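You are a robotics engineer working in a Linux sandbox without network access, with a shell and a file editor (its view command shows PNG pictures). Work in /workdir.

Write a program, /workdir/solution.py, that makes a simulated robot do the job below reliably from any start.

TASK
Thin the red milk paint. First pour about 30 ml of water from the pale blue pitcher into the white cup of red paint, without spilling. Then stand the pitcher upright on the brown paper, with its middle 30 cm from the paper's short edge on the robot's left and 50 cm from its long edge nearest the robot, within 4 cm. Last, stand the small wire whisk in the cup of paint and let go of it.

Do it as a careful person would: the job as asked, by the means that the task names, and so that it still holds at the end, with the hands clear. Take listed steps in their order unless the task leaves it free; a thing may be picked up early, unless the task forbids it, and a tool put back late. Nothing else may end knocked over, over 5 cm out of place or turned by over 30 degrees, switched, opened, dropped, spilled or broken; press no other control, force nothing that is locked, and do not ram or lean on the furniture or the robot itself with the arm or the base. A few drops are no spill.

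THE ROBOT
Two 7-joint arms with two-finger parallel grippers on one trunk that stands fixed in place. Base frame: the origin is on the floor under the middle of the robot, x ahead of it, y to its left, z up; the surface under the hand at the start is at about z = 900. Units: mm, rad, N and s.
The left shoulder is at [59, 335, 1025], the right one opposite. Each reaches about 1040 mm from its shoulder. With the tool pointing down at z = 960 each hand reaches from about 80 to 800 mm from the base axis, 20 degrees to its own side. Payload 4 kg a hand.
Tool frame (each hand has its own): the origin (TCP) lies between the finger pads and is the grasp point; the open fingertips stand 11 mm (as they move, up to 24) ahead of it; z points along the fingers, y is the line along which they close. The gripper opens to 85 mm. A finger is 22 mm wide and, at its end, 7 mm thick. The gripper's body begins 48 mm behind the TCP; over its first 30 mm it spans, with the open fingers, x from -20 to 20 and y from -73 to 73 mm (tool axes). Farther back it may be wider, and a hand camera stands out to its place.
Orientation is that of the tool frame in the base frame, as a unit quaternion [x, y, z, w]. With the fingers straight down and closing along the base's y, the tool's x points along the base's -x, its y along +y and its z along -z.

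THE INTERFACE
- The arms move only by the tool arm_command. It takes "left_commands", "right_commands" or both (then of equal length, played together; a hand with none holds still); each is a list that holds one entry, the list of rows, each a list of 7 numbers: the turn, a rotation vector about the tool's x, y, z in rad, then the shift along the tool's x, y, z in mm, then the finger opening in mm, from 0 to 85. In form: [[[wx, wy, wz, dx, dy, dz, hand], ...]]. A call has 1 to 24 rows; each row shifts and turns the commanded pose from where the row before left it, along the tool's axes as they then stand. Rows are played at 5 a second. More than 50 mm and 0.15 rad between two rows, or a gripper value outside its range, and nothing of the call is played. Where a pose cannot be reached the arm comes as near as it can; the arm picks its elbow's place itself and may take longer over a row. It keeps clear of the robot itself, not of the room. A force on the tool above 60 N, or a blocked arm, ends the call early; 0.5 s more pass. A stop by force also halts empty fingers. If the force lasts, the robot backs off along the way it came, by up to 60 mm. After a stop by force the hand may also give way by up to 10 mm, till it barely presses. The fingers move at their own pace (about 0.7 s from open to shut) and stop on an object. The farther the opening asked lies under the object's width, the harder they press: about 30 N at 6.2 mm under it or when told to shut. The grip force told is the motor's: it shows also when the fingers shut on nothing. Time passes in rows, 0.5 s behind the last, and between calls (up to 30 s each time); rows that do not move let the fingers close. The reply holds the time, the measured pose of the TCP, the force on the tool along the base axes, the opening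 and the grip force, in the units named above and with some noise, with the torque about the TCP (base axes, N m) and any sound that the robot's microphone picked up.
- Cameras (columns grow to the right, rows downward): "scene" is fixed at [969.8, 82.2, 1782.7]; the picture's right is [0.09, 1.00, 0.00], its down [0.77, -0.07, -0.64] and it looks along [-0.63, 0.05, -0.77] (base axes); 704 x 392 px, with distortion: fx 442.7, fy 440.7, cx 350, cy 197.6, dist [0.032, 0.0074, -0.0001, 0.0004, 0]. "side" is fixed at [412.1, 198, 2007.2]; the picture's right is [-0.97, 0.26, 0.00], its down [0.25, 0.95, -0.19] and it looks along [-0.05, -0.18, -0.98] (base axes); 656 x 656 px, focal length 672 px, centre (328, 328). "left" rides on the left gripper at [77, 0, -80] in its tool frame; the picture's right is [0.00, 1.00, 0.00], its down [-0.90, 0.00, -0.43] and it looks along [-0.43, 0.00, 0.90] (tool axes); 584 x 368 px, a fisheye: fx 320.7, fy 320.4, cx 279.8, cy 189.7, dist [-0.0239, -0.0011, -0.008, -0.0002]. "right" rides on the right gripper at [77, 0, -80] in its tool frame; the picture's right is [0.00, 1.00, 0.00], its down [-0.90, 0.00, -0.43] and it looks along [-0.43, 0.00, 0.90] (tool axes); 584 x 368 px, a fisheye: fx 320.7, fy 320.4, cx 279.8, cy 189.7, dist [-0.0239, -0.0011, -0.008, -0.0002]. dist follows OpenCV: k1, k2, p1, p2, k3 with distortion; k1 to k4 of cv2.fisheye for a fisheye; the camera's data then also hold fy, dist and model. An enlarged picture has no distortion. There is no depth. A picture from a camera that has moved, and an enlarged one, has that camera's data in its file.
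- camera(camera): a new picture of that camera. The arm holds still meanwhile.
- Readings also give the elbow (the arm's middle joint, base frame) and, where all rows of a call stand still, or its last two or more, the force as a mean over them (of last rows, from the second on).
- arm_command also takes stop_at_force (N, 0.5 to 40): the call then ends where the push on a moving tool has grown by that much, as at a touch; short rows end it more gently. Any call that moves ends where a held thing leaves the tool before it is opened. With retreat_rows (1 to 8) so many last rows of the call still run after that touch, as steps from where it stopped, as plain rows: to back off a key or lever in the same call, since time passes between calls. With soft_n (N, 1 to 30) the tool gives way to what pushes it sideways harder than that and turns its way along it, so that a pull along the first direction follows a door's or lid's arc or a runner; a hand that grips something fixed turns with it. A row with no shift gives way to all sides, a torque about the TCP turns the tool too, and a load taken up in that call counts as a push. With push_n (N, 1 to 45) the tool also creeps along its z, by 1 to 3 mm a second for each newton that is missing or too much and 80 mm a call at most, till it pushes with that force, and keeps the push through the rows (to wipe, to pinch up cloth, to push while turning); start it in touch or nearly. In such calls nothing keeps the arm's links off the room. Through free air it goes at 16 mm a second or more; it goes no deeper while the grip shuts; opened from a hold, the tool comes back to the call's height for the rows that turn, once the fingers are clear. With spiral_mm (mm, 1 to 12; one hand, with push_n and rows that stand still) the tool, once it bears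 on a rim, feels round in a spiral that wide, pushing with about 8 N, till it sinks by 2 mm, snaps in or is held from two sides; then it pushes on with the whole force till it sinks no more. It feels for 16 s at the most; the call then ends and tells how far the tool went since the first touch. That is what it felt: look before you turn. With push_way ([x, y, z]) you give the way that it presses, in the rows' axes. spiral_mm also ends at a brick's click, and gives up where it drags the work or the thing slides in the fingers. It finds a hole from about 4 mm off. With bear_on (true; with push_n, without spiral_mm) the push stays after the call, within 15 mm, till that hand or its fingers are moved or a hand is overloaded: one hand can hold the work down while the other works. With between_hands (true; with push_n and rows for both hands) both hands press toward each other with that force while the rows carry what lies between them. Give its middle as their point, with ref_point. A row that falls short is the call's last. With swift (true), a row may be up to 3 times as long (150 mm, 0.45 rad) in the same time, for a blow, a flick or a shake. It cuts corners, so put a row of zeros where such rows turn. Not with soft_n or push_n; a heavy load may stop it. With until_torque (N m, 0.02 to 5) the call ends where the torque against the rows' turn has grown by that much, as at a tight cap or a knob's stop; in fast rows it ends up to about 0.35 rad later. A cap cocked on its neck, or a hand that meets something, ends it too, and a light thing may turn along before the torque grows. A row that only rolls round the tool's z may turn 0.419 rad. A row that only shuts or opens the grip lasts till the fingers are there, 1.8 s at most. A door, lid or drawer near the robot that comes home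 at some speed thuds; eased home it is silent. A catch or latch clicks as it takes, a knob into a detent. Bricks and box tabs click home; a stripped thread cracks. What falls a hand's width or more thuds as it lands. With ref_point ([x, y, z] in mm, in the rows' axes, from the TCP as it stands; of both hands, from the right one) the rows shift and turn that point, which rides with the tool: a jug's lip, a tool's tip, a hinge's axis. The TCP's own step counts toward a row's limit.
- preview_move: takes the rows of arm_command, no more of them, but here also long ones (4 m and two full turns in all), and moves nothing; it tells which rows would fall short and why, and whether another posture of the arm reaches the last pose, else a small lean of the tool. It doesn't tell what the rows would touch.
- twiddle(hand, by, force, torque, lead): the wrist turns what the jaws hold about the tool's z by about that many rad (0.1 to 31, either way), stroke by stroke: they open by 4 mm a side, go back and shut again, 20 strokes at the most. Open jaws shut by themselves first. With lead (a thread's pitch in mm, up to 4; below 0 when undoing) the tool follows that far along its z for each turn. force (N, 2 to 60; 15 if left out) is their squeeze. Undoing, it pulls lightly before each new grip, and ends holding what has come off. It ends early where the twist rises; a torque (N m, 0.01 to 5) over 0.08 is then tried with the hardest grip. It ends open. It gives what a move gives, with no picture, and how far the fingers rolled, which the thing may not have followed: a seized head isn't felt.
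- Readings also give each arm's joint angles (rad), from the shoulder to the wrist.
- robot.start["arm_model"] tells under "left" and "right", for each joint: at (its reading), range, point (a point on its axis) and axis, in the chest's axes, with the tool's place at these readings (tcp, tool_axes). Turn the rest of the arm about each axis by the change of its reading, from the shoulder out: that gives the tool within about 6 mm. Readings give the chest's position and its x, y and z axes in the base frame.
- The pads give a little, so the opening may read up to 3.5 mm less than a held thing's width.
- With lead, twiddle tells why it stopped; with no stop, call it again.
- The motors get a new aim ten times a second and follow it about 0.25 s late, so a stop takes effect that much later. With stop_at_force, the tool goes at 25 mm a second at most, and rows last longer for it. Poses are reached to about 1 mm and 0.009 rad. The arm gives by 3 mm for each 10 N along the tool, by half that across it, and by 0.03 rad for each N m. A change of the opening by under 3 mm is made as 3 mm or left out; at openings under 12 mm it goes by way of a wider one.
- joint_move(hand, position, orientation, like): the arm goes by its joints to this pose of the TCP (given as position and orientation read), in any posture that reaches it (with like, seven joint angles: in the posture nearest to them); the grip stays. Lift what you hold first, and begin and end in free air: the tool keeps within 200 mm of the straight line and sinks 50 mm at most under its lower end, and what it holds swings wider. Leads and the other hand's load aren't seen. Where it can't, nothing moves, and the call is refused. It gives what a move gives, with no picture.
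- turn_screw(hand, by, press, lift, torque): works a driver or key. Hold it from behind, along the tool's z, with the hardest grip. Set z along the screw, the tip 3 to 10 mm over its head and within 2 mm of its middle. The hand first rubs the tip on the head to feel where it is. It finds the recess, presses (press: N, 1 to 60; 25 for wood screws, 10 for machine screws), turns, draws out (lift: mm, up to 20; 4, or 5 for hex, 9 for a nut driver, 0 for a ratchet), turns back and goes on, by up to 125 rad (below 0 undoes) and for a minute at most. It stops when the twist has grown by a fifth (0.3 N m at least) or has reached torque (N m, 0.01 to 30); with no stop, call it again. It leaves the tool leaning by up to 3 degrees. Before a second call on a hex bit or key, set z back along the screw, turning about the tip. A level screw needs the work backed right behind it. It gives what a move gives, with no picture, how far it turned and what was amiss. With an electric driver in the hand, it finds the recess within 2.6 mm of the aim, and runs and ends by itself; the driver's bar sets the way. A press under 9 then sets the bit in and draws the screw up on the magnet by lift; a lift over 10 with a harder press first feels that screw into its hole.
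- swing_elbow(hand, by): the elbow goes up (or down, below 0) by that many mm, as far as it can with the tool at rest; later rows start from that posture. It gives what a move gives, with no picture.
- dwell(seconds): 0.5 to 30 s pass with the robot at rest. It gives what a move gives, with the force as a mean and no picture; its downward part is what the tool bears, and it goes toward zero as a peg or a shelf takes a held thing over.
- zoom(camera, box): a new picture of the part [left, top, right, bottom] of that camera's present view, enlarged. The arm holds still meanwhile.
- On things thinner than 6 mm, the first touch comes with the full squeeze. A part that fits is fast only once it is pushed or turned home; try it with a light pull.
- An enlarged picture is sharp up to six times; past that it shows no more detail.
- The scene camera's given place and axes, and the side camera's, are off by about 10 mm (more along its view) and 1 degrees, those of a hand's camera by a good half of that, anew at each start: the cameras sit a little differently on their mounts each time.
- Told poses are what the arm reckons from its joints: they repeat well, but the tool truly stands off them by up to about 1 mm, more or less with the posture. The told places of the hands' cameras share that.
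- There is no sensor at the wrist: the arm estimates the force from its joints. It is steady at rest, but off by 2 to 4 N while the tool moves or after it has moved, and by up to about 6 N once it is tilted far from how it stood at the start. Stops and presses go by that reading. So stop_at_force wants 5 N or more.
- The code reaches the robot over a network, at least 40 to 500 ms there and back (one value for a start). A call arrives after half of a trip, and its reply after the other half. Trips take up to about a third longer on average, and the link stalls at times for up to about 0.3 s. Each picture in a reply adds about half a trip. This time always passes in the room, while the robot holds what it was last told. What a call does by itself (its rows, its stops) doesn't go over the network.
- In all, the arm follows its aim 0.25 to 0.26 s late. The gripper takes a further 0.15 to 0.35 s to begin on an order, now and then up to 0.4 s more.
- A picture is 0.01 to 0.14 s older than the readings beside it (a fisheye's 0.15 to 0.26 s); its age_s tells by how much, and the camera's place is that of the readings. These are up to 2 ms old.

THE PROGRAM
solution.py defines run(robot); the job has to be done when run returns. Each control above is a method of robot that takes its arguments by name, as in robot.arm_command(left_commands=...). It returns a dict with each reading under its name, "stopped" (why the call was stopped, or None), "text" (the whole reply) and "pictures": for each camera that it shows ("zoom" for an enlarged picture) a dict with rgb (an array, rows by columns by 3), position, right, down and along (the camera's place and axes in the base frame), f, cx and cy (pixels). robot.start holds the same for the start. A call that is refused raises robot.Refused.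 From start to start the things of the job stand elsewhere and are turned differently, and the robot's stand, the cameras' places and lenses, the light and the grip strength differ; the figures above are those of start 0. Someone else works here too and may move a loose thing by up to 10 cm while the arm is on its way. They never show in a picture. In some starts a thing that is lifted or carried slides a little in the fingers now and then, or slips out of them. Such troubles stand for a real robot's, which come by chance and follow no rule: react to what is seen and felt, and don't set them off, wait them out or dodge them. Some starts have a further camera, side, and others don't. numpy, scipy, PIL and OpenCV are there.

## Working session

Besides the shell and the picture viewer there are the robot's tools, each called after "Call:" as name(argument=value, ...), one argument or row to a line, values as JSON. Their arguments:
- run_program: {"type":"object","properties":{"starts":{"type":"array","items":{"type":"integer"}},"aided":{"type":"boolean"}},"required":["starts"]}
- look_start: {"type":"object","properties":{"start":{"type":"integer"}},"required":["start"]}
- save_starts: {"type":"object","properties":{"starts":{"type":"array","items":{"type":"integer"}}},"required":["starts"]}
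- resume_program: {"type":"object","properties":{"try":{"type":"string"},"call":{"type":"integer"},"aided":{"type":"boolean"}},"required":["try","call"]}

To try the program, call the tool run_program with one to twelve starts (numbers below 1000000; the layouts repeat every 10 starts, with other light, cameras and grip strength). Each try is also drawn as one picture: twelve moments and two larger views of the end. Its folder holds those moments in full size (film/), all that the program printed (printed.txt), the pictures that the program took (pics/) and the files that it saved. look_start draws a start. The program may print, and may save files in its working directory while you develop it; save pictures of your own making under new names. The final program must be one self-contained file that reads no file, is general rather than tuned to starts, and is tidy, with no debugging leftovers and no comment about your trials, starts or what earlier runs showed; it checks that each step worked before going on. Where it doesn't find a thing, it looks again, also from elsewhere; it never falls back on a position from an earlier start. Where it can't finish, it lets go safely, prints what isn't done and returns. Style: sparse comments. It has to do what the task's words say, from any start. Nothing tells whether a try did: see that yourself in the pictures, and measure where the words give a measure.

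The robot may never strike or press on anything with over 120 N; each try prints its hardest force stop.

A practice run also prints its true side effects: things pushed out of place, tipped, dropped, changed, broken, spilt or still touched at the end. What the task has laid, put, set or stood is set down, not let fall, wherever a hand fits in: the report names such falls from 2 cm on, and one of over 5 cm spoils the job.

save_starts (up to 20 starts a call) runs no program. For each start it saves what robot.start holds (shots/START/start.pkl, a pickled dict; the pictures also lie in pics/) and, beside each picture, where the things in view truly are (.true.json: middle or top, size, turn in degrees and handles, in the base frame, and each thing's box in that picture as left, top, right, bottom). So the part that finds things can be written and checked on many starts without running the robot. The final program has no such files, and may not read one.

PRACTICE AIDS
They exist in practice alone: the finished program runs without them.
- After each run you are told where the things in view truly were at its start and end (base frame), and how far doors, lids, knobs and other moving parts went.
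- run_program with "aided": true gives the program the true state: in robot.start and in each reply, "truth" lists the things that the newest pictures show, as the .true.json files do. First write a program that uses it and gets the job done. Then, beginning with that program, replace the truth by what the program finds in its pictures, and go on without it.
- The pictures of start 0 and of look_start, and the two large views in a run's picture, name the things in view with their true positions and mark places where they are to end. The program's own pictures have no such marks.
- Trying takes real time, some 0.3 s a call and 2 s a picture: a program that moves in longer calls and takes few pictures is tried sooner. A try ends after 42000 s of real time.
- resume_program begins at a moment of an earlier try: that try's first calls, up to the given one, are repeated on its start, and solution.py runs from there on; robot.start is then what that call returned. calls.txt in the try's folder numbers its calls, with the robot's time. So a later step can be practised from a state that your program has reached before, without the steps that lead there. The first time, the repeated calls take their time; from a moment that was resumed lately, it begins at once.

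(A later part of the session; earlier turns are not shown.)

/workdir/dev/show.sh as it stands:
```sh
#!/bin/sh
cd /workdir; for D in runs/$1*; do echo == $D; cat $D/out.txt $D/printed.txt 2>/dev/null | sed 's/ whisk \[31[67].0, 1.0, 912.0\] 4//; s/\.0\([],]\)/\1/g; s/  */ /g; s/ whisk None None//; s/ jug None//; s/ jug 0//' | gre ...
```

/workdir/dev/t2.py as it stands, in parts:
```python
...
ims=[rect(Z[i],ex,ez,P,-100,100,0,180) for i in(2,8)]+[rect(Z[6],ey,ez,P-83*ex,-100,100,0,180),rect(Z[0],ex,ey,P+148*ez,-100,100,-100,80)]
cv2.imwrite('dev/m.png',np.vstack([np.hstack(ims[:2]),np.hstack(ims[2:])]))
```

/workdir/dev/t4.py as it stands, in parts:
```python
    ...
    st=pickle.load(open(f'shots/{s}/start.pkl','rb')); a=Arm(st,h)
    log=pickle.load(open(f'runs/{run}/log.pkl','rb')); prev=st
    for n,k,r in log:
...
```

```bash
cd /workdir; for n in 34 44 54; do echo == $n; cat runs/026_start$n/out.txt | sed 's/ whisk \[31[567].0, [01].0, 912.0\] 4//; s/\.0\([],]\)/\1/g; s/  */ /g; s/ jug None//; s/ whisk None None//' | grep -v '^None$' | grep -v '^wide' | cut -c1-150; done
```

```text
== 34
{'test': 'pour', 'kind': 'press', 'az': 250, 'pitch': 8, 'force': 7, 'step': 1, 'fwd': 12, 'high': 8, 'release': [3.5, 12]}
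ease [1. 0.98779174 0.98562512 0.93657888]
opening 61.9
lifted 59.8 [0.64, -0.73, -9.87] [-0.1 0.3 2.5]
cup 15.7 cup [498, -144, 938] 0 154.0 F [ 0.2 -0.4 0.1] 85.0 jug 8
over 23.6 cup [498, -144, 938] 0 154.0 F [-0.5 1. 2.2] 85.0 jug 8
 0 [-0.1 0.9 2. ] [0.5 0.6 2. ]
 1 [0.2 0.7 0.8] [ 1.1 -0.5 4.8]
 2 [0.3 0.8 0.3] [ 1.2 -0.8 8.4]
held 29.5 cup [498, -144, 938] 0 154.0 F [ 1.2 -0.8 8.4] 85.0 jug 8
base 39.1 cup [498, -144, 938] 0 154.0 F [ 1.3 -0.6 8.6] 85.0 jug 48
[42.4 43.6 46.8 48. 48.6 49.4 50.2 50.8 51.6 52.2]
45 39.1 cup [498, -144, 938] 0 154.0 F [ 1.3 -0.6 8.6] 85.0 jug 48
tilt 46.0 40.7 cup [498, -144, 938] 0 154.0 F [ 1.3 -0.7 8.5] 85.0 jug 49
 rise -0.10 [-0.2 2.4 0. -0.2 -0.2 0. -0.2 0. -0.2 0. ] 59.8 [ 0.3 -0.9 -11.9]
tilt 47.0 41.9 cup [498, -144, 938] 0 154.0 F [ 1.4 -0.6 8.3] 85.0 jug 50
 rise 0.00 [-0.2 2.4 0. -0.2 0. 0. 0. 0. 0. 0. ] 59.8 [-0.8 -1.1 -9.9]
tilt 48.0 43.0 cup [498, -144, 938] 0 154.0 F [ 1.2 -0.6 8.5] 85.0 jug 51
 rise 0.00 [ 0. 2.4 0. -0.2 0. 0. 0. 0. 0. 0. ] 59.8 [ 0.6 -1.2 -11. ]
tilt 49.0 44.3 cup [498, -144, 938] 0 154.0 F [ 1.3 -0.5 8.5] 85.0 jug 52
 rise 0.00 [-0.2 2.4 -0.2 -0.2 0. 0. 0. 0. 0. 0. ] 59.8 [ -0.4 -2. -10.4]
tilt 50.0 45.4 cup [498, -144, 938] 0 154.0 F [ 1.4 -0.5 8.6] 85.0 jug 53
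 rise -0.20 [-0.2 2.4 -0.2 -1.6 -0.2 -0.2 -0.2 0. -0.2 0. ] 59.8 [ 0. 0. -11.1]
tilt 51.0 46.6 cup [498, -144, 938] 0 154.0 F [ 1.3 -0.5 8.5] 85.0 jug 54
 rise 0.00 [-0.2 0. 0. -1.6 0. 0. 0. 0. -0.2 0. ] 59.8 [ 0.8 -0.9 -10.2]
tilt 52.0 48.0 cup [498, -144, 938] 0 154.0 F [ 1.2 -0.4 8.3] 85.0 jug 55
 rise 0.00 [ 0. 0. 0. -0.4 0. 0. 0. 0. 0. 0.2] 59.8 [ 0.3 -0.8 -10.6]
tilt 53.0 49.4 cup [498, -144, 938] 0 154.0 F [ 1.2 -0.4 8.3] 85.0 jug 56
 rise 0.00 [-0.2 0. 0. -0.2 0. 0. -0.2 0. -0.2 0. ] 59.8 [ -0.4 -0.3 -11.7]
tilt 54.0 50.5 cup [498, -144, 938] 0 154.0 F [ 1.1 -0.4 8.3] 85.0 jug 57
 rise 0.00 [ 0. 0. -1.4 -0.2 0. 0. 0. 0. 0. 0. ] 59.8 [ 1.1 -1.6 -9.4]
tilt 55.0 52.1 cup [498, -144, 938] 0 154.0 F [ 1.2 -0.4 8.3] 85.0 jug 58
 rise 0.00 [-0.2 -0.2 0. -0.2 0. 0. 0. 0. 0. 0. ] 59.8 [ 0.3 -1.1 -10.4]
tilt 56.0 54.2 cup [498, -144, 938] 0 154.0 F [ 1.2 -0.4 8.3] 85.0 jug 59
 rise 0.00 [-0.2 0. 0. -0.2 0. 0. 0. 0. -0.2 0. ] 59.8 [ 0. -1.2 -9.1]
tilt 57.0 55.5 cup [498, -144, 938] 0 154.0 F [ 1.1 -0.3 8.3] 85.0 jug 60
 rise 0.00 [-0.2 0. 0. -0.2 0. 0. -0.2 0. -0.2 0. ] 59.8 [ 0.3 0.1 -10.3]
tilt 58.0 56.8 cup [498, -144, 938] 0 154.0 F [ 1.2 -0.4 8.2] 85.0 jug 61
 rise 0.00 [ 0. 2.4 0. -0.2 0. 0. -0.2 0. -0.2 0. ] 59.8 [ 0.5 -0.8 -10.3]
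tilt 59.0 58.0 cup [498, -144, 938] 0 154.0 F [ 1.2 -0.4 8.3] 85.0 jug 62
 rise 0.00 [ 0. 2.2 0. -0.2 0. 0. -0.2 0. -0.2 0. ] 59.8 [ 0.7 -0.9 -10.8]
tilt 60.0 59.2 cup [498, -144, 938] 0 154.0 F [ 1.2 -0.4 8.3] 85.0 jug 63
 rise 0.00 [ 0. 2.4 0.2 -0.2 0.2 0. -1.4 0. 0. 0. ] 59.8 [ 0.9 -1.1 -10. ]
tilt 61.0 60.4 cup [498, -144, 938] 0 154.0 F [ 1.1 -0.4 8.2] 85.0 jug 64
 rise -2.00 [-0.2 -0.6 -2.4 -2.4 -2.2 -2. -2.2 -1.4 -2. -1.8] 59.8 [ 0.6 -0.1 -10.6]
tilt 62.0 61.6 cup [498, -144, 938] 0 154.0 F [ 1.1 -0.4 7.9] 84.7 jug 65
 rise 2.60 [17.4 10.6 3.8 1. 0.6 -5.6 0.2 1.8 4.4 3.4] 59.8 [ 0.2 -2.6 -10.7]
tilt 63.0 63.1 cup [498, -144, 938] 0 154.0 F [ 1. -0.4 8.1] 84.7 jug 66
 rise 0.50 [ 6.2 10.4 2.6 -28.2 -0.8 0.2 -0.8 -3.2 0.8 1.4] 59.8 [ 1.2 0.3 -10.2]
tilt 64.0 64.7 cup [498, -144, 938] 0 154.0 F [ 1. -0.3 7.9] 84.7 jug 67
 rise -4.80 [ 6.2 -24.8 -14. -17. -13.2 -17. 7.6 3.8 4.6 3.6] 59.8 [ 1.1 -1.1 -10.7]
tilt 65.0 66.2 cup [498, -144, 938] 0 154.0 F [ 1.2 -0.2 7.9] 84.7 jug 68
 rise 3.40 [ 8.8 12.8 7.2 3.4 -13.8 -16.2 -7.8 6.2 3.4 2.4] 59.8 [ 0.3 -2. -9.9]
tilt 66.0 67.7 cup [498, -144, 938] 0 154.0 F [ 1. -0.3 8. ] 84.7 jug 69
 rise -10.00 [ 12.8 -2.4 0. -23.2 -17.6 -20. -26.6 3.6 2. -31.6] 59.8 [ -0.2 -0.3 -10.2]
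tilt 67.0 69.2 cup [498, -144, 938] 0 154.0 F [ 1.2 -0.3 7.9] 84.7 jug 70
 rise -7.90 [ 16.2 -1.6 -6.2 -7.6 -9.4 -17.8 -20.4 -25.4 -8.2 9.4] 59.8 [ 1.2 -0.4 -10.7]
tilt 68.0 70.7 cup [498, -144, 938] 0 154.0 F [ 1.1 -0.3 7.8] 84.7 jug 71
 rise -9.70 [ -5.6 -9.8 -3.2 -9.6 -13. -13.6 -16.2 -20.8 4.8 10.6] 59.8 [-0.2 -0.9 -9.1]
tilt 69.0 72.2 cup [498, -144, 938] 0 154.0 F [ 1.2 -0.2 7.9] 84.7 jug 72
 rise -1.40 [ -7.8 -11.6 -9.6 16.2 11.4 10.6 -13.8 -17.4 11.6 5. ] 59.8 [ 1. -1. -8.7]
tilt 70.0 73.7 cup [498, -144, 938] 0 154.0 F [ 1.1 -0.4 7.9] 84.7 jug 73
 rise -3.30 [-24.2 -1.4 -3. -4.8 0. -3.6 -11. -9.6 7.6 9. ] 59.8 [ 0.3 -1.3 -8.6]
tilt 71.0 75.2 cup [498, -144, 938] 0 154.0 F [ 1.1 -0.3 7.9] 84.7 jug 74
 rise 2.10 [-0.6 7.6 -7. 3. 0. -3.2 13. 1.2 8.8 8.8] 59.8 [-0.2 0.3 -9.9]
tilt 72.0 76.7 cup [498, -144, 938] 0 154.0 F [ 1.1 -0.3 8. ] 84.7 jug 75
 rise -4.30 [ 22.4 -26. -4.8 -7. -6.8 -3.8 -1.8 -5.4 2.4 9.8] 59.8 [ 0.5 0.2 -10.1]
tilt 73.0 78.2 cup [498, -144, 938] 0 154.0 F [ 1.2 -0.3 7.9] 84.7 jug 76
 rise 3.50 [ 22.2 4.8 -3.4 1.2 -7. 2.2 5.8 6.6 5.2 -30.2] 59.8 [-0.6 -0.8 -8.4]
tilt 74.0 79.7 cup [498, -144, 938] 0 154.0 F [ 1.3 -0.2 7.7] 84.7 jug 77
 rise 4.90 [ 4.4 7.2 11.8 8.2 -0.6 5.4 -34. 4.2 7.4 -36.8] 59.8 [ 0.8 -0.2 -8.4]
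back 82.7 cup [498, -144, 938] 0 154.0 F [ 1.1 -0.3 7.9] 84.7 jug 63
 rise -19.49999999999993
back 84.7 cup [498, -144, 938] 0 154.0 F [ 1.1 -0.3 7.9] 84.7 jug 63
 rise -20.59999999999993
back 88.7 cup [498, -144, 938] 0 154.0 F [ 1.1 -0.2 7.9] 84.7 jug 63
 rise -8.69999999999997
30 91.7 cup [498, -144, 938] 0 154.0 F [ 0.9 -0.2 7.8] 84.7 jug 34
before 84.7 93.0:498,-144,938/0/154
eased 85.0 96.8:498,-144,938/0/152 98.0:498,-144,938/0/152 99.2:498,-144,938/0/152 100.4:498,-144,938/0/152 101.6:498,-144,938/0/153 102.8:498,-144,93
lifted 85.0 106.6:498,-144,938/0/151 107.8:498,-144,938/0/153 109.0:498,-144,938/0/153
away 111.0 cup [498, -144, 938] 0 153.0 F [1.3 0.2 0. ] 85.0 jug 33
real minutes 53.85619825919469
== 44
{'test': 'pour', 'kind': 'press', 'az': 250, 'pitch': 8, 'force': 15, 'step': 0.6, 'fwd': 12, 'high': 8, 'release': [3.5, 12]}
ease [1. 0.98885376 0.98697663 0.93760187]
opening 62.0
lifted 60.5 [-2.21, 0.76, -9.51] [-1.5 2.1 1.4]
cup 14.3 cup [498, -144, 938] 0 154.0 F [ 0.2 0.9 -0.8] 85.2 jug 13
over 21.8 cup [498, -144, 938] 0 154.0 F [-1.7 5.9 3.2] 85.2 jug 13
 0 [ 0.8 -0.3 2.1] [-1.4 5.6 4.6]
 1 [ 1. -0.2 0.9] [-1.2 5.6 7.8]
 2 [ 0.3 -0.1 0.5] [-0.8 6.8 9.2]
 3 [ 0.4 -0. 0.2] [-1.1 5.6 11.7]
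 4 [ 0.4 -0.1 0. ] [-0.9 5.5 13.8]
 5 [ 0.2 0.2 -0.3] [-0.9 5.1 18.3]
 6 [ 0.2 0.3 -0.4] [-1. 4.9 20.9]
held 30.1 cup [497, -143, 938] 0 154.0 F [-1. 4.9 20.9] 85.2 jug 13
base 39.8 cup [497, -143, 938] 1 154.0 F [-1.2 4.8 21.8] 85.2 jug 47
[43.8 43.4 42.8 41.4 42.6 42.8 43. 43.2 43.6 44. ]
45 39.8 cup [497, -143, 938] 1 154.0 F [-1.2 4.8 21.8] 85.2 jug 47
tilt 46.0 40.8 cup [497, -143, 938] 1 154.0 F [-1. 4.9 21.6] 85.2 jug 48
 rise 0.00 [ 0. -0.2 0.6 1.4 0.2 0. 0. 0. 0. 0. ] 59.2 [-2.7 1.3 -7.8]
tilt 47.0 41.8 cup [497, -143, 938] 0 154.0 F [-1.3 4.8 21.8] 85.2 jug 49
 rise 0.00 [-0.2 -0.2 0.2 0. 0.2 0. 0. 0. 0. 0. ] 59.2 [-0.9 -0.3 -8.2]
tilt 48.0 42.8 cup [497, -143, 938] 0 154.0 F [-1.4 4.7 22.1] 85.2 jug 49
 rise 0.00 [ 0. -0.2 0.4 1.4 0.2 0. 0. 0. 0. 0. ] 59.2 [-2.8 1.5 -7.8]
tilt 49.0 43.6 cup [497, -143, 938] 0 154.0 F [-1. 4.8 21.8] 85.2 jug 50
 rise 0.00 [-0.2 0. -1.2 1.4 0. 0. 0. 0. 0. 0. ] 59.2 [-2.3 0. -7.4]
tilt 50.0 44.5 cup [497, -143, 938] 0 154.0 F [-1.2 4.8 22. ] 85.2 jug 51
 rise 0.00 [-0.2 0. -1.4 1.2 0.2 0. 0. 0. -0.2 -0.2] 59.2 [-1.9 2.3 -7. ]
tilt 51.0 45.4 cup [497, -143, 938] 0 154.0 F [-1.2 4.7 21.9] 85.2 jug 52
 rise 0.00 [-0.2 0. -1.4 1.6 0.2 0. 0. 0. 0. -0.2] 59.2 [-2.9 2.2 -8. ]
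tilt 52.0 47.1 cup [497, -143, 938] 0 154.0 F [-1.2 4.8 22. ] 85.2 jug 53
 rise 0.00 [0. 0. 0.4 1.6 0.2 0.2 0. 0. 0. 0. ] 59.2 [-2.9 1.1 -7.9]
tilt 53.0 48.1 cup [497, -143, 938] 0 154.0 F [-1.2 4.9 21.9] 85.2 jug 54
 rise 0.00 [0. 0. 0.2 1.4 0.2 0.2 0. 0. 0. 0. ] 59.2 [-2.5 0.5 -7.9]
tilt 54.0 49.7 cup [497, -143, 938] 0 154.0 F [-1.3 4.8 22. ] 85.2 jug 55
 rise 0.00 [0. 0. 0.4 1.6 0.4 0.2 0. 0. 0. 0. ] 59.2 [-2.1 0.7 -9.3]
tilt 55.0 50.6 cup [497, -143, 938] 0 154.0 F [-1.2 4.6 22.1] 85.2 jug 56
 rise 0.00 [0. 0. 0.2 1.4 0.4 0.2 0. 0. 0. 0. ] 59.2 [-2.7 0.7 -9.5]
tilt 56.0 51.5 cup [497, -143, 938] 0 154.0 F [-1.1 4.7 22.1] 85.2 jug 57
 rise 0.00 [-0.2 0. 0.2 1.4 0.2 0. 0. 0. 0. 0. ] 59.2 [-1.8 1.2 -9.2]
tilt 57.0 52.5 cup [497, -143, 938] 0 154.0 F [-1.2 4.7 22. ] 85.2 jug 58
 rise 0.00 [-0.2 0. 0.2 1.4 0.2 0. 0. 0. 0. -0.2] 59.2 [-2.4 0.9 -9.2]
tilt 58.0 53.4 cup [497, -143, 938] 0 154.0 F [-1.2 4.8 22.1] 85.2 jug 59
 rise 0.00 [-0.2 -0.2 0.2 1.6 0.2 0. 0. 0. 0. -0.2] 59.2 [-3. 2.4 -9.5]
tilt 59.0 54.5 cup [497, -143, 938] 0 154.0 F [-1.3 4.7 22.2] 85.2 jug 60
 rise 0.00 [ 0. -0.2 0.2 1.4 0.2 0. -0.2 0. 0. 0. ] 59.2 [-2.8 1.9 -7.3]
tilt 60.0 55.3 cup [497, -143, 938] 0 154.0 F [-1.3 4.8 22.3] 85.2 jug 61
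 rise 0.00 [ 0. 0. 0.2 1.6 0.4 0. -0.2 0. 0. 0. ] 59.2 [-1.9 1. -9. ]
tilt 61.0 56.2 cup [497, -143, 938] 0 154.0 F [-1.2 4.7 22.2] 85.2 jug 62
 rise 0.00 [ 0. -0.2 0.2 1.6 0.4 0. -0.2 0. 0. 0. ] 59.2 [-4. 0.8 -8.4]
tilt 62.0 57.1 cup [497, -143, 938] 0 154.0 F [-1. 5.4 22.6] 85.2 jug 63
 rise 0.20 [ -7.2 -11.2 0.4 1.4 0.4 -3.6 0.2 0.2 0.2 0.2] 59.2 [-1.6 1.3 -9.4]
tilt 63.0 58.0 cup [497, -143, 938] 0 154.0 F [-1.1 5.6 22.6] 85.2 jug 64
 rise -0.20 [ 0. -17. -19.6 1.8 -2.6 0.2 0. 0. -0.4 -0.4] 59.2 [-3.6 0.4 -7.8]
tilt 64.0 59.0 cup [497, -143, 938] 0 154.0 F [-0.9 5.6 22.7] 85.2 jug 65
 rise 0.40 [-0.2 -0.4 0. -2.8 0.6 0.8 0.6 0.6 0.4 0.4] 59.2 [-3.2 0.6 -8.1]
tilt 64.6 60.0 cup [497, -143, 938] 0 154.0 F [-0.9 5.5 22.6] 85.2 jug 66
 rise 2.40 [ 2.4 2.4 -3. 4. 2.2 2.6 2. 2.6 2.4 2.4] 59.2 [-2. 1.2 -8. ]
tilt 65.2 61.1 cup [497, -143, 938] 0 154.0 F [-1. 5.6 22.7] 85.2 jug 66
 rise 3.40 [ 2.8 3.4 -25. 4.4 3.2 3.6 3.6 3.4 3.6 3.4] 59.2 [-3. 1.4 -7.7]
tilt 65.8 62.1 cup [497, -143, 938] 0 154.0 F [-0.9 5.6 22.7] 85.2 jug 67
 rise 4.40 [ 4.8 -9.4 -6.6 0.6 5.2 4.8 4.6 4.4 4.4 4.4] 59.2 [-3.4 2.3 -7.7]
back 63.9 cup [497, -143, 938] 0 154.0 F [-0.9 5.6 22.6] 85.2 jug 54
 rise 5.59999999999998
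back 65.6 cup [497, -143, 938] 0 154.0 F [-0.9 5.6 22.7] 85.2 jug 54
 rise 6.299999999999979
back 69.3 cup [497, -143, 938] 0 154.0 F [-1. 5.4 22.6] 85.2 jug 54
 rise 6.1999999999999815
30 71.7 cup [497, -143, 938] 0 154.0 F [-1.1 5.2 22.3] 85.2 jug 33
before 85.2 72.6:497,-143,938/0/154
eased 85.2 77.0:498,-146,938/0/-170 77.9:498,-146,938/0/-170 78.9:498,-146,938/0/-170 79.8:498,-146,938/0/-170 80.7:498,-146,938/0/-170 81.6:498,-146,
lifted 85.2 84.6:498,-146,938/0/-170 85.5:498,-146,938/0/-170 86.4:498,-146,938/0/-170
away 88.1 cup [498, -146, 938] 0 -170.0 F [-1.4 6.3 3.5] 85.2 jug 33
real minutes 20.34295083284378
== 54
{'test': 'pour', 'kind': 'press', 'az': 250, 'pitch': 8, 'force': 15, 'step': 1.6, 'fwd': 12, 'high': 8, 'release': [3.5, 12]}
ease [0.99101014 0.98940406 0.93954868 0.79701486]
opening 61.9
lifted 60.5 [1.17, -0.89, -10.67] [-0.1 0.8 2.1]
cup 15.0 cup [498, -144, 938] 0 154.0 F [ 0.7 1.8 -0.6] 85.1 jug 14
over 22.7 cup [498, -144, 938] 0 154.0 F [ 1.5 0.3 -1.2] 85.1 jug 14
 0 [ 0.6 -0.1 2.2] [ 0.1 2.7 -1.1]
 1 [-0.1 0.2 1.2] [0.3 1.5 1.2]
 2 [-0.3 -0.1 0.8] [1.8 2.4 5.2]
 3 [-0.2 0.1 0.2] [0.8 1. 7.6]
 4 [-0.5 -0.1 0.1] [ 0.6 2.1 10.7]
 5 [-0.4 0.1 -0.3] [ 0.4 0.7 14.3]
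held 30.6 cup [498, -144, 938] 0 154.0 F [ 0.4 0.7 14.3] 85.1 jug 14
stopped in row 7 (left hand): the held thing left the tool; the commanded pose is now the measured one
base 33.7 cup [498, -145, 938] 0 154.0 F [1.3 1.2 1.5] 84.8 jug 7
[46.6 45.8 47.2 46.6 46. 45.4 45. 44.4 44. 43.6]
45 33.7 cup [498, -145, 938] 0 154.0 F [1.3 1.2 1.5] 84.8 jug 5
tilt 46.0 35.0 cup [498, -145, 938] 0 154.0 F [1.4 1.2 1.7] 84.8 jug 3
 rise 0.00 [ 0. 0. 0.2 0. 0. 0. -0.2 0. 0. 0. ] 0.0 [ 1.9 -0.6 -0.2]
tilt 47.0 36.1 cup [498, -144, 938] 0 154.0 F [1.5 1.2 1.7] 84.8 jug 6
 rise 0.00 [0. 0. 0.2 0. 0. 0. 0. 0.2 0. 0. ] 0.0 [ 2.4 0.1 -0.2]
tilt 48.0 37.2 cup [498, -145, 938] 0 154.0 F [1.3 1.2 1.7] 84.8 jug 5
 rise 0.00 [0. 0. 0.2 0. 0. 0.2 0. 0. 0. 0.2] 0.0 [ 0.9 0.3 -0.5]
tilt 49.0 38.2 cup [498, -145, 938] 0 154.0 F [1.5 1.2 1.7] 84.8 jug 5
 rise 0.00 [0. 0. 0.2 0. 0. 0. 0. 0. 0. 0. ] 0.0 [ 2. -0.2 -1.5]
tilt 50.0 39.3 cup [498, -145, 938] 0 154.0 F [1.4 1.2 1.6] 84.8 jug 4
 rise 0.00 [ 0. 0. -1.8 0. 0. 0. 0. 0. 0. 0.2] 0.0 [ 2.1 -1.4 -1.8]
tilt 51.0 40.4 cup [498, -145, 938] 0 154.0 F [1.5 1.3 1.7] 84.8 jug 4
 rise 0.00 [0. 0. 0.2 0. 0. 0. 0. 0. 0. 0. ] 0.0 [ 1. -0.6 -0.5]
tilt 52.0 41.5 cup [498, -145, 938] 0 154.0 F [1.2 1.2 1.3] 85.1 jug 1
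 rise 0.00 [ 0. -0.2 0. 0. 0. 0. -0.2 0. 0. 0. ] 0.0 [ 1.9 0. -0.3]
tilt 53.0 42.5 cup [498, -145, 938] 0 154.0 F [1. 1.1 1.4] 85.1 jug 4
 rise 0.00 [ 0. -0.2 0. 0. 0. 0. 0. 0. 0. 0. ] 0.0 [ 1.4 -0.2 -0.8]
tilt 54.0 43.6 cup [498, -145, 938] 0 154.0 F [1. 1.1 1.3] 85.1 jug 1
 rise 0.00 [ 0. 0. 0. 0. 0. 0. -0.2 0. 0. 0. ] 0.0 [ 1.1 -0.4 -0.7]
tilt 55.0 44.8 cup [498, -145, 938] 0 154.0 F [1. 1.1 1.3] 85.1 jug 5
 rise 0.00 [ 0. -0.2 0. 0. 0. 0. -0.2 0. 0. 0. ] 0.0 [ 1.9 -0.3 0.3]
tilt 56.0 46.1 cup [498, -145, 938] 0 154.0 F [0.9 1. 1.3] 85.1 jug 5
 rise 0.00 [-0.2 -0.2 0. -0.2 0. 0. -0.2 0. 0. 0. ] 0.0 [ 2.7 -1.2 -0.5]
tilt 57.0 47.1 cup [498, -145, 938] 0 154.0 F [0.7 1. 1.3] 85.1 jug 4
 rise -0.10 [-0.2 -0.2 -2. -0.2 0. 0. -0.2 0. 0. 0. ] 0.0 [ 2. -1.1 -0.5]
tilt 58.0 48.2 cup [498, -145, 938] 0 154.0 F [1.1 0.5 1.1] 85.1 jug 5
 rise -0.20 [-0.2 -0.2 -0.2 -0.2 -0.2 0. -0.2 0. 0. 0.2] 0.0 [ 2.2 -1.3 0. ]
tilt 59.0 49.3 cup [498, -145, 938] 0 154.0 F [1. 0.9 1.3] 85.1 jug 6
 rise 0.00 [-0.2 -0.2 0. 0. 0. 0. -0.2 0. 0. 0. ] 0.0 [ 2.2 -0.6 -1. ]
tilt 60.0 50.4 cup [498, -145, 938] 0 154.0 F [1. 0.8 1.2] 85.1 jug 5
 rise -0.10 [-0.2 -0.2 0. -0.2 -0.2 0. -0.2 0. 0. 0. ] 0.0 [ 1.9 -0.6 -1. ]
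tilt 61.0 51.4 cup [498, -145, 938] 0 154.0 F [1. 0.8 1.2] 85.1 jug 0
 rise -0.20 [-0.2 -0.2 -2. -0.2 -0.2 0. -0.2 0. 0. 0. ] 0.0 [ 1. -0.4 0.9]
tilt 62.0 52.5 cup [498, -145, 938] 0 154.0 F [1. 0.8 1.2] 85.1 jug 0
 rise -0.10 [-0.2 -0.2 -2. -0.2 0. 0. -0.2 0. 0. 0. ] 0.0 [ 1.6 -0.2 -0.5]
tilt 63.0 53.6 cup [498, -145, 938] 0 154.0 F [1. 0.8 1.1] 85.1 jug 0
 rise 0.00 [-0.2 -0.2 0. 0. 0. 0. 0. 0. 0. 0.2] 0.0 [ 1.9 -1.1 -0.6]
tilt 64.0 54.6 cup [498, -145, 938] 0 154.0 F [0.8 0.8 1.2] 85.1 jug 0
 rise -0.10 [-0.2 -0.2 0. -0.2 -0.2 0. -0.2 0. 0. 0.2] 0.0 [ 2.7 -0.6 -1.5]
tilt 65.0 55.7 cup [498, -145, 938] 0 154.0 F [1. 0.8 1.1] 85.1 jug 0
 rise 0.00 [-0.2 -0.2 0. 0. 0. 0. -0.2 0. 0. 0.2] 0.0 [ 2.5 -0.7 0. ]
tilt 66.0 56.8 cup [498, -145, 938] 0 154.0 F [0.8 0.8 1.2] 85.1 jug 0
 rise 0.00 [-0.2 -0.2 0. 0. 0. 0. 0. 0.2 0. 0.2] 0.0 [ 1.5 -0.6 0.5]
tilt 67.0 57.9 cup [498, -145, 938] 0 154.0 F [0.9 0.9 1.1] 85.1 jug 0
 rise 0.00 [-0.2 -0.2 0. -0.2 0. 0. -0.2 0. 0. 0. ] 0.0 [2.6 0.2 0.9]
tilt 68.0 59.0 cup [498, -145, 938] 0 154.0 F [1. 0.9 1.2] 85.1 jug 0
 rise 0.00 [-0.2 -0.2 0. -0.2 0. 0. -0.2 0. 0. 0. ] 0.0 [ 2.7 0. -0.8]
tilt 69.0 60.0 cup [498, -145, 938] 0 154.0 F [0.9 0.9 1.2] 85.1 jug 0
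 rise -0.10 [-0.2 -0.2 0. -0.2 -0.2 0. -0.2 0. 0. 0. ] 0.0 [ 2.8 -0.7 1. ]
tilt 70.0 61.1 cup [498, -145, 938] 0 154.0 F [0.9 0.9 1.3] 85.1 jug 0
 rise -0.10 [-0.2 -0.2 0. -0.2 -0.2 0. -0.2 0. 0. 0. ] 0.0 [ 2.3 -1. 0.3]
tilt 71.0 62.2 cup [498, -145, 938] 0 154.0 F [1. 0.9 1.2] 85.1 jug 0
 rise 0.00 [-0.2 -0.2 0. -0.2 0. 0. -0.2 0. 0. 0.2] 0.0 [2.1 0.1 0.1]
tilt 72.0 63.3 cup [498, -145, 938] 0 154.0 F [1. 0.8 1.2] 85.1 jug 0
 rise 0.00 [-0.2 -0.2 0. -0.2 0. 0. -0.2 0. 0. 0. ] 0.0 [ 2.7 0.3 -1.1]
tilt 73.0 64.4 cup [498, -145, 938] 0 154.0 F [1. 0.9 1.3] 85.1 jug 0
 rise 0.00 [-0.2 -0.2 0. 0. 0. 0. 0. 0.2 0. 0.2] 0.0 [ 3.2 0.3 -0.5]
tilt 74.0 65.4 cup [498, -145, 938] 0 154.0 F [1. 0.8 1.3] 85.1 jug 0
 rise -0.20 [-0.2 -0.2 -2. -0.2 -0.2 0. -0.2 0. 0. 0. ] 0.0 [ 4.2 -0.1 -1.1]
tilt 75.0 66.6 cup [498, -145, 938] 0 154.0 F [1.3 0.4 1.6] 85.1 jug 0
 rise 0.00 [-0.2 -0.2 0. -0.2 0. 0. -0.2 0. 0. 0. ] 0.0 [ 2.6 1.2 -1.9]
tilt 76.0 67.7 cup [498, -145, 938] 0 154.0 F [1.3 0.4 1.6] 85.1 jug 0
 rise -0.10 [-0.2 -0.2 0. -0.2 -0.2 0. -0.2 0. 0. 0. ] 0.0 [ 2. 0.5 -1. ]
tilt 77.0 68.8 cup [498, -145, 938] 0 154.0 F [1.3 0.4 1.6] 85.1 jug 0
 rise -0.10 [-0.2 -0.2 0. -0.2 -0.2 0. -0.2 0. 0. 0. ] 0.0 [ 2.2 0.5 -1.3]
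tilt 78.0 69.8 cup [498, -145, 938] 0 154.0 F [1.3 0.4 1.6] 85.1 jug 0
 rise 0.00 [-0.2 -0.2 0. -0.2 0. 0. -0.2 0. 0. 0. ] 0.0 [ 2. -0.5 -1.1]
tilt 79.0 70.9 cup [498, -145, 938] 0 154.0 F [1.3 0.4 1.6] 85.1 jug 0
 rise -0.20 [-0.2 -0.2 0. -0.2 -0.2 -0.2 -0.2 0. -0.2 0. ] 0.0 [ 1.4 0.2 -0.3]
tilt 80.0 72.0 cup [498, -145, 938] 0 154.0 F [1.2 0.4 1.5] 85.1 jug 0
 rise -0.20 [-0.2 -0.2 -2. -0.2 -0.2 0. -0.2 0. 0. 0. ] 0.0 [ 2.7 -0.7 -0.3]
tilt 81.0 73.1 cup [498, -145, 938] 0 154.0 F [1.2 0.5 1.6] 85.1 jug 0
 rise -0.10 [-0.2 -0.2 0. -0.2 -0.2 0. -0.2 0. 0. 0. ] 0.0 [ 3.2 -0.5 0.7]
tilt 82.0 74.2 cup [498, -145, 938] 0 154.0 F [1.2 0.4 1.6] 85.1 jug 0
 rise 0.00 [-0.2 -0.2 0. -0.2 0. 0. -0.2 0. 0. 0. ] 0.0 [ 3.2 -0.5 0.9]
tilt 83.0 75.2 cup [498, -145, 938] 0 154.0 F [1.2 0.4 1.5] 85.1 jug 0
 rise -0.10 [-0.2 -0.2 0. -0.2 -0.2 0. -0.2 0. 0. 0. ] 0.0 [ 3.1 -0.3 1.3]
tilt 84.0 76.3 cup [498, -145, 938] 0 154.0 F [1.2 0.4 1.5] 85.1 jug 0
 rise 0.00 [-0.2 -0.2 0. -0.2 0. 0. -0.2 0. 0. 0. ] 0.0 [ 3.8 -0.2 0.4]
tilt 85.0 77.4 cup [498, -145, 938] 0 154.0 F [1.2 0.4 1.6] 85.1 jug 0
 rise -0.10 [-0.2 -0.2 0. -0.2 -0.2 0. -0.2 0. 0. 0. ] 0.0 [ 2.6 -0.1 -0.1]
back 79.2 cup [498, -145, 938] 0 154.0 F [1.3 0.6 1.5] 85.1 jug 0
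 rise -0.09999999999999787
back 81.1 cup [498, -145, 938] 0 154.0 F [1.4 0.7 1.5] 85.1 jug 0
 rise 0.0
back 85.0 cup [498, -145, 938] 0 154.0 F [1.4 0.5 1.4] 85.1 jug 0
 rise 0.0
30 89.9 cup [498, -145, 938] 0 154.0 F [0.6 1.3 1.1] 85.1 jug 0
before 85.1 90.9:498,-145,938/0/154
eased 85.1 94.7:494,-143,938/0/154 95.7:494,-143,938/0/154 96.8:494,-143,938/0/154 97.9:494,-143,938/0/154 98.9:494,-143,938/0/154 100.0:494,-143,938/
lifted 85.1 102.9:494,-143,938/0/154 104.0:494,-143,938/0/154 105.0:494,-143,938/0/154
away 106.9 cup [494, -143, 938] 0 154.0 F [ 2.9 4. -1.9] 85.1 jug 0
real minutes 22.63221966425578
```

```bash
cd /workdir; for n in 74 84 94; do echo == $n; cat runs/026_start$n/out.txt | sed 's/ whisk \[31[567].0, [01].0, 912.0\] 4//; s/\.0\([],]\)/\1/g; s/  */ /g; s/ jug None//; s/ whisk None None//' | grep -v '^None$' | grep -v '^wide' | awk '/^tilt (4|5[0-7])/{getline; next} {print}' | cut -c1-130; done; cat runs/026_start54/calls.txt | sed -n 18,40p | cut -c1-200; ls runs/026_start54 runs/026_start54/film
```

```text
== 74
{'test': 'pour', 'kind': 'pinch', 'az': 250, 'pitch': 30, 'force': 1.5, 'step': 1, 'fwd': 12, 'high': 8, 'release': [3.5, 12]}
ease [0.99161725 0.98389615 0.98155738 0.93262973]
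opening 62.1
lifted 60.3 [-0.37, 0.16, -10.21] [-3.8 0. -0.3]
cup 14.7 cup [498, -144, 938] 0 154.0 F [0.8 1.4 0.4] 85.3 jug 14
over 23.1 cup [498, -144, 938] 0 154.0 F [-0.5 -1.4 0.4] 26.1 jug 14
shut 26.2 cup [498, -144, 938] 0 153.0 F [ 1.3 -0.1 2. ] 9.9 jug 14
held 27.3 cup [498, -144, 938] 0 153.0 F [1. 0.3 2.9] 9.9 jug 14
base 35.5 cup [498, -144, 938] 0 153.0 F [0.7 0.4 3.2] 9.9 jug 49
[39. 39.2 39.4 39.8 40. 40.6 41.2 41.6 42.4 43.2]
45 35.5 cup [498, -144, 938] 0 153.0 F [0.7 0.4 3.2] 9.9 jug 49
tilt 58.0 48.9 cup [498, -144, 938] 0 153.0 F [0.7 0.3 3.2] 9.6 jug 62
 rise 0.10 [0. 0. 0.2 0. 0.2 0. 0.2 0.2 0. 0.2] 60.3 [ -1. 1.1 -10.9]
tilt 59.0 49.8 cup [498, -144, 938] 0 153.0 F [0.8 0.5 2.9] 9.6 jug 63
 rise 0.00 [0. 0. 0. 0. 0.2 0. 0. 0.2 0. 0.2] 60.3 [ -0.1 1.6 -10. ]
tilt 60.0 50.7 cup [498, -144, 938] 0 153.0 F [0.8 0.3 3.4] 9.6 jug 64
 rise 0.00 [ 0. 0. 0. 0. 0.2 0. 1. 0. -0.2 0. ] 60.3 [-0.7 1.1 -9.9]
tilt 61.0 51.6 cup [497, -144, 938] 0 154.0 F [-2.5 -2.6 7.6] 9.6 jug 64
 rise -2.10 [-1.4 -2. -1.8 -2.2 -2.2 -2. -2.2 -2. -2.2 -2.2] 60.3 [-0.7 1.7 -9.9]
tilt 62.0 52.6 cup [497, -145, 938] 0 154.0 F [ 0.7 -0.4 3. ] 9.6 jug 66
 rise 2.50 [ 0.8 3.2 5.4 2.6 -4.8 5.6 2.4 0. 2.2 3.4] 60.3 [ 1. -0.6 -10.2]
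tilt 63.0 53.6 cup [498, -144, 938] 0 154.0 F [-5.2 -3.4 11.9] 9.6 jug 67
 rise 0.30 [-18. 3.6 1.2 6.2 -24.8 -0.8 3.2 0. -0.4 0.6] 60.3 [ 0.8 -0.2 -10.3]
tilt 64.0 54.7 cup [497, -144, 938] 0 154.0 F [-6.1 -4. 13.3] 9.6 jug 68
 rise 4.60 [ 4.6 10.2 6.4 7. -0.2 8.4 0.8 1. 3.6 4.6] 60.3 [ 0.4 0.1 -10.5]
back 57.3 cup [497, -144, 938] 0 154.0 F [-2.6 -2.5 9.5] 9.6 jug 54
 rise 2.4999999999999893
back 59.0 cup [497, -144, 938] 0 154.0 F [-1.3 -2.4 6. ] 9.3 jug 54
 rise 2.79999999999999
back 62.6 cup [498, -144, 938] 0 154.0 F [0.5 0.8 3.1] 9.3 jug 54
 rise 2.999999999999993
30 64.5 cup [498, -144, 938] 0 155.0 F [-6.1 -5.4 13.3] 9.3 jug 36
before 9.3 65.4:498,-144,938/0/155
open +3 12.5 68.4:500,-142,938/0/154 69.3:500,-142,938/0/154 70.2:500,-142,938/0/154 71.1:500,-142,938/0/154 72.0:500,-142,938/0/1
open +12 21.5 75.0:501,-145,938/0/165 75.9:501,-145,938/0/165 76.8:501,-145,938/0/165 77.7:501,-145,938/0/165 78.6:501,-145,938/0/
lifted 21.5 82.1:501,-145,938/0/165 83.0:501,-145,938/0/165 83.8:501,-145,938/0/165
away 85.5 cup [501, -145, 938] 0 165.0 F [-1. -0.5 -0.2] 21.5 jug 35
real minutes 19.76234675645828
== 84
{'test': 'pour', 'kind': 'pinch', 'az': 250, 'pitch': 45, 'force': 1.5, 'step': 0.6, 'fwd': 12, 'high': 0, 'release': [3.5, 12]}
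ease [1. 0.98856674 0.9866195 0.93726562]
opening 62.0
lifted 60.8 [1.07, -0.4, -10.85] [0. 1.3 3.5]
cup 17.1 cup [498, -144, 938] 0 154.0 F [-1.5 -1. 0.9] 85.2 jug 14
over 25.8 cup [498, -144, 938] 0 154.0 F [-1. -2.5 1.8] 26.4 jug 14
shut 30.0 cup [499, -139, 938] 0 159.0 F [-3.4 -0.9 0.3] 7.2 jug 14
held 31.9 cup [500, -139, 938] 0 159.0 F [-2.2 -0.6 3.3] 7.2 jug 14
base 42.4 cup [500, -139, 938] 0 159.0 F [-2. -0.2 2.8] 7.2 jug 50
[27.8 28.8 30. 32. 33.4 18. 42. 18.4 23.4 49.6]
45 42.4 cup [500, -139, 938] 0 159.0 F [-2. -0.2 2.8] 7.2 jug 50
tilt 58.0 65.9 cup [500, -139, 938] 0 159.0 F [-1.8 0. 2.8] 7.2 jug 61
 rise -0.10 [ 0. 0. -0.2 -0.4 -0.4 -0.2 1.6 26.4 28.8 -18.6] 59.1 [ -0.9 0.6 -11.5]
tilt 59.0 67.5 cup [500, -139, 938] 0 159.0 F [-1.9 -0.7 2.1] 7.2 jug 62
 rise -0.70 [-0.8 -0.6 -1. -1.4 -1.6 19.2 -4.4 23.4 22.6 0.6] 59.1 [ -0.8 1.1 -11.1]
tilt 60.0 69.1 cup [500, -139, 938] 0 159.0 F [-1.8 -0.5 2.1] 7.2 jug 63
 rise -1.00 [ -1. -0.8 -1. -0.6 -9.2 14.8 -1.2 23.6 -1.6 -22.6] 59.1 [ -1.1 0.2 -11.7]
tilt 61.0 70.7 cup [500, -139, 938] 0 159.0 F [-1.9 -0.6 2.8] 7.2 jug 64
 rise -0.50 [ 0. 0. -0.2 -1.4 -17.6 -1.2 -8.4 22. 22.2 -0.8] 59.1 [ -1. 0.8 -10.1]
tilt 62.0 72.3 cup [500, -139, 938] 0 159.0 F [-1.8 -0.6 2.2] 7.2 jug 64
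 rise 0.90 [ 1. 1.2 0.8 0.8 -14. 4.8 -0.8 25.4 20.8 0.8] 59.1 [-1.1 0.8 -9.4]
tilt 62.6 74.5 cup [500, -139, 938] 0 159.0 F [-1.7 -0.7 2.3] 7.2 jug 65
 rise 3.10 [ 3. 3. 3.2 2.6 3. 19.4 -1.6 23.8 23.6 3.6] 59.1 [ -0.6 0.5 -10.9]
tilt 63.2 76.6 cup [500, -139, 938] 0 159.0 F [-2.2 -0.7 2.8] 7.2 jug 66
 rise 4.60 [ 5. 4. -1.2 3.6 4.2 20.6 -7.4 16. 25.4 7.8] 59.1 [-1.1 0.3 -9.7]
back 79.7 cup [500, -139, 938] 0 159.0 F [-2.3 -0.9 3.1] 7.2 jug 53
 rise 5.999999999999979
back 82.1 cup [500, -139, 938] 0 159.0 F [-2.3 -0.9 2.4] 7.2 jug 53
 rise 6.5999999999999766
back 86.5 cup [500, -139, 938] 0 159.0 F [-2.2 -0.6 3.3] 7.2 jug 53
 rise 6.5999999999999766
30 89.2 cup [500, -139, 938] 0 159.0 F [-2.1 -2.7 6.6] 7.2 jug 35
before 7.2 90.7:500,-139,938/0/159
open +3 10.8 94.1:499,-139,938/0/159 95.7:499,-139,938/0/159 97.3:499,-139,938/0/159 98.9:499,-139,938/0/159 100.5:499,-139,938/0/
open +12 18.9 103.6:499,-139,938/0/159 105.2:499,-139,938/0/159 106.8:499,-139,938/0/159 108.3:499,-139,938/0/159 110.0:499,-139,9
lifted 18.9 114.6:499,-139,938/0/159 116.3:499,-139,938/0/159 117.9:499,-139,938/0/159
away 120.3 cup [499, -139, 938] 0 159.0 F [-3. -0.7 -1.5] 18.9 jug 35
real minutes 22.857558484872182
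== 94
{'test': 'pour', 'kind': 'pinch', 'az': 250, 'pitch': 30, 'force': 0, 'step': 1.6, 'fwd': 12, 'high': -5, 'release': [3.5, 12]}
ease [0.98280205 0.98078514 0.93162872]
opening 61.6
lifted 60.0 [-1.46, -1.23, -9.91] [-2. -0.2 4. ]
cup 23.6 cup [498, -144, 938] 0 154.0 F [0.3 0.5 0.5] 85.2 jug 11
over 33.0 cup [498, -144, 938] 0 154.0 F [-1.6 -0.8 0.8] 25.6 jug 11
shut 36.9 cup [497, -145, 938] 0 153.0 F [0.4 1.6 5.4] 10.0 jug 11
held 36.9 cup [497, -145, 938] 0 153.0 F [0.4 1.6 5.4] 10.0 jug 11
base 47.7 cup [497, -145, 938] 0 153.0 F [0. 1.2 5.6] 10.0 jug 47
[42.8 42.2 41.8 41.4 41. 14.8 15.2 39.8 39.4 39. ]
45 47.7 cup [497, -145, 938] 0 153.0 F [0. 1.2 5.6] 10.0 jug 48
tilt 58.0 68.2 cup [497, -145, 938] 0 153.0 F [-0.1 1.2 4.8] 10.0 jug 60
 rise -0.60 [ -2.4 -1. 0.6 0.4 -0.2 26.8 23. -1.8 -22. -1.8] 58.8 [-3.4 -0.2 -9.7]
tilt 59.0 70.6 cup [497, -145, 938] 0 153.0 F [0. 1.4 5.5] 10.0 jug 61
 rise -0.40 [ -0.6 -0.4 -0.2 -0.4 -0.4 25.6 24.4 -0.6 -21. -0.4] 58.8 [-3.7 -0.7 -9.5]
tilt 60.0 72.1 cup [497, -145, 938] 0 153.0 F [0. 1.4 5.5] 10.0 jug 62
 rise -0.40 [-0.4 -0.4 -0.4 -0.2 0. 25.8 24.6 -0.6 -0.4 -0.4] 58.8 [ -4. -0.3 -10.2]
tilt 61.0 73.6 cup [497, -145, 938] 0 153.0 F [-0.1 1.3 5.4] 10.0 jug 63
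 rise 0.10 [-0.8 -1.4 -0.2 0.2 0. 26.2 25.4 0.2 0.6 0. ] 58.8 [-3.4 -0.5 -9.9]
tilt 62.0 75.0 cup [497, -145, 938] 0 153.0 F [-0.1 1.4 5.4] 10.0 jug 64
 rise 0.30 [ 0.4 0.2 0. -14.6 0.2 25.2 24.8 0. 0.6 0.4] 58.8 [-4.3 0.2 -9.7]
tilt 63.6 77.8 cup [497, -145, 938] 0 153.0 F [0. 1.4 5.3] 10.0 jug 65
 rise 2.40 [ 2. 2. 0.6 2.2 2.4 28.4 27.4 2.4 2.6 2.8] 58.8 [-2.7 0.6 -9.9]
tilt 65.2 79.8 cup [497, -145, 938] 0 153.0 F [-0.1 1.3 5.4] 9.6 jug 67
 rise 5.00 [ 4. 3.8 5.2 5.2 5. 30.4 29.4 4.6 5. 3.4] 58.8 [-3.4 0.2 -8.8]
back 83.4 cup [497, -145, 938] 0 153.0 F [-0.2 1.3 5.4] 9.6 jug 54
 rise 6.999999999999975
back 85.6 cup [497, -145, 938] 0 153.0 F [-0.1 1.2 5.4] 9.6 jug 54
 rise 7.399999999999977
back 89.9 cup [497, -145, 938] 0 153.0 F [-0.2 1.3 5.4] 9.6 jug 54
 rise 7.499999999999972
30 93.4 cup [497, -145, 938] 0 153.0 F [-0.2 1.3 5.5] 9.6 jug 34
before 9.6 94.8:497,-145,938/0/153
open +3 13.2 98.0:497,-145,938/0/153 99.4:497,-145,938/0/154 100.9:497,-145,938/0/154 102.3:497,-145,938/0/154 103.8:497,-145,938/
open +12 21.6 106.9:499,-146,938/0/151 109.2:499,-147,938/0/150 110.6:499,-147,938/0/150 112.0:499,-147,938/0/150 113.5:499,-147,9
lifted 21.2 118.0:499,-146,938/0/151 119.5:499,-146,938/0/151 120.9:499,-146,938/0/151
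away 123.2 cup [499, -146, 938] 0 151.0 F [-0.5 1.8 1.5] 21.2 jug 34
real minutes 22.056802491346996
18 28.9 s arm_command
19 29.8 s arm_command
20 30.6 s arm_command
21 30.8 s camera
22 31.0 s camera
23 33.7 s arm_command
24 33.8 s zoom
25 34.1 s camera
26 35.0 s arm_command
27 35.1 s zoom
28 36.1 s arm_command
29 36.2 s zoom
30 37.2 s arm_command
31 37.3 s zoom
32 38.2 s arm_command
33 38.4 s zoom
34 39.3 s arm_command
35 39.5 s zoom
36 40.4 s arm_command
37 40.5 s zoom
38 41.5 s arm_command
39 41.6 s zoom
40 42.5 s arm_command
runs/026_start54:
calls.txt
film
film.png
log.pkl
out.txt
pics
printed.txt
solution.py

runs/026_start54/film:
00_0s.png
01_12s.png
02_21s.png
03_34s.png
04_45s.png
05_50s.png
06_61s.png
07_67s.png
08_77s.png
09_90s.png
10_96s.png
11_107s.png
```

View /workdir/runs/026_start54/film.png

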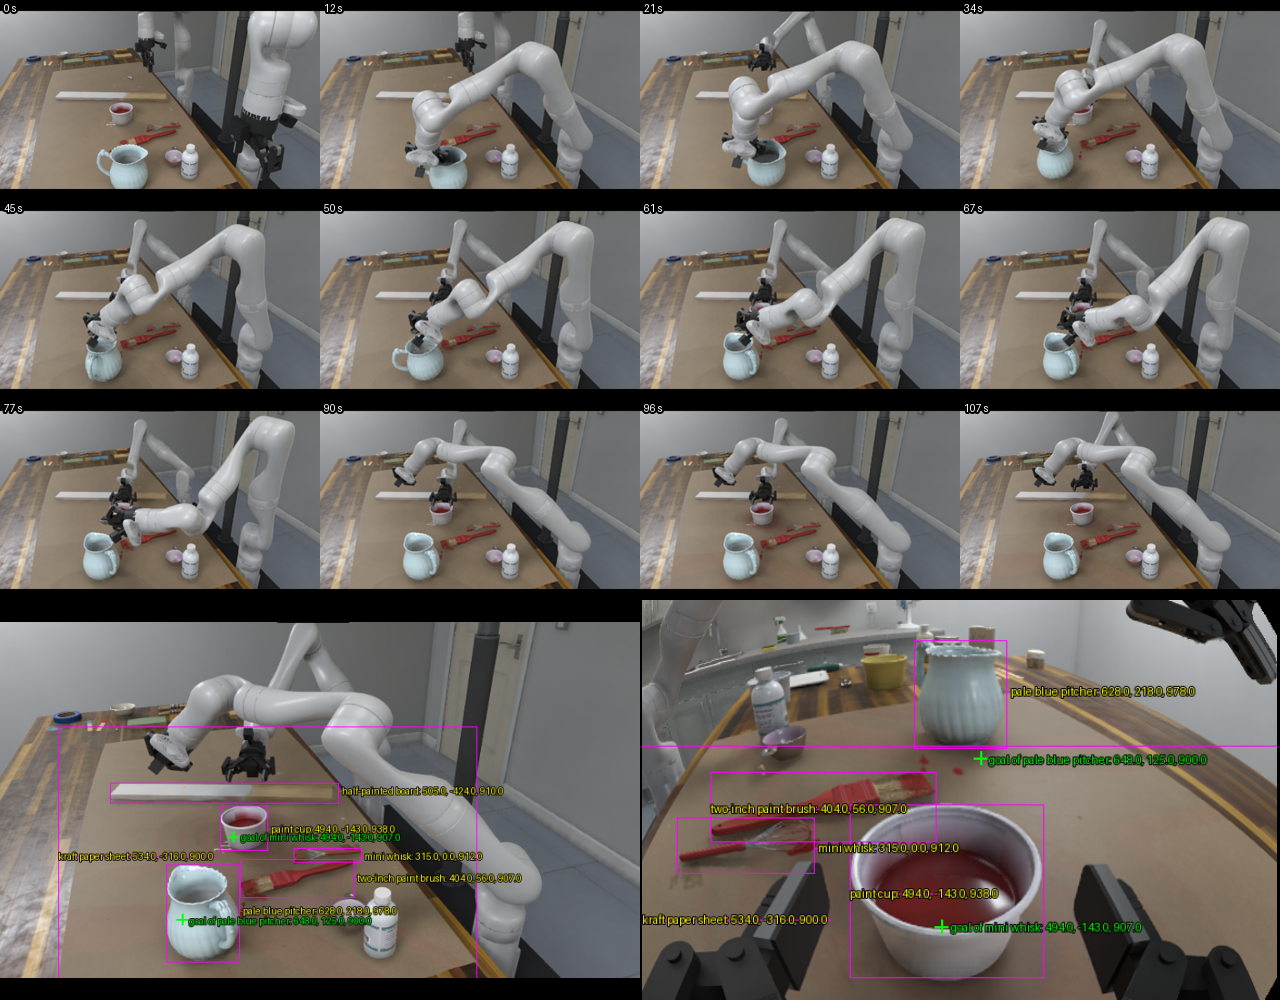

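```bash
cd /workdir; cat > dev/logm.py <<'E'
import pickle,sys,cv2,numpy as np
L=pickle.load(open(sys.argv[1]+'/log.pkl','rb')); cols=int(sys.argv[2]); w=int(sys.argv[3]); sel=sys.argv[4]
ims=[]
for i,(tag,t,p,R,Lf,T) in enumerate(L):
    if eval(sel):
        im=np.ascontiguousarray(list(p.values())[0]['rgb']); h=int(w*.63); s=min(w/im.shape[1],h/im.shape[0]); im=cv2.resize(im,None,fx=s,fy=s,interpolation=cv2.INTER_AREA); c=np.zeros((h,w,3),np.uint8); c[:im.shape[0],:im.shape[1]]=im[:h,:w]
        cv2.putText(c,'%s %.1f'%(tag,t),(3,14),0,.45,(255,255,0),1); ims.append(c)
while len(ims)%cols: ims.append(ims[0]*0)
cv2.imwrite('dev/m.png',np.vstack([np.hstack(ims[i:i+cols]) for i in range(0,len(ims),cols)])[...,::-1]); print(len(ims))
E
python dev/logm.py runs/026_start44 4 400 "t>55.5"
```

```text
16
```

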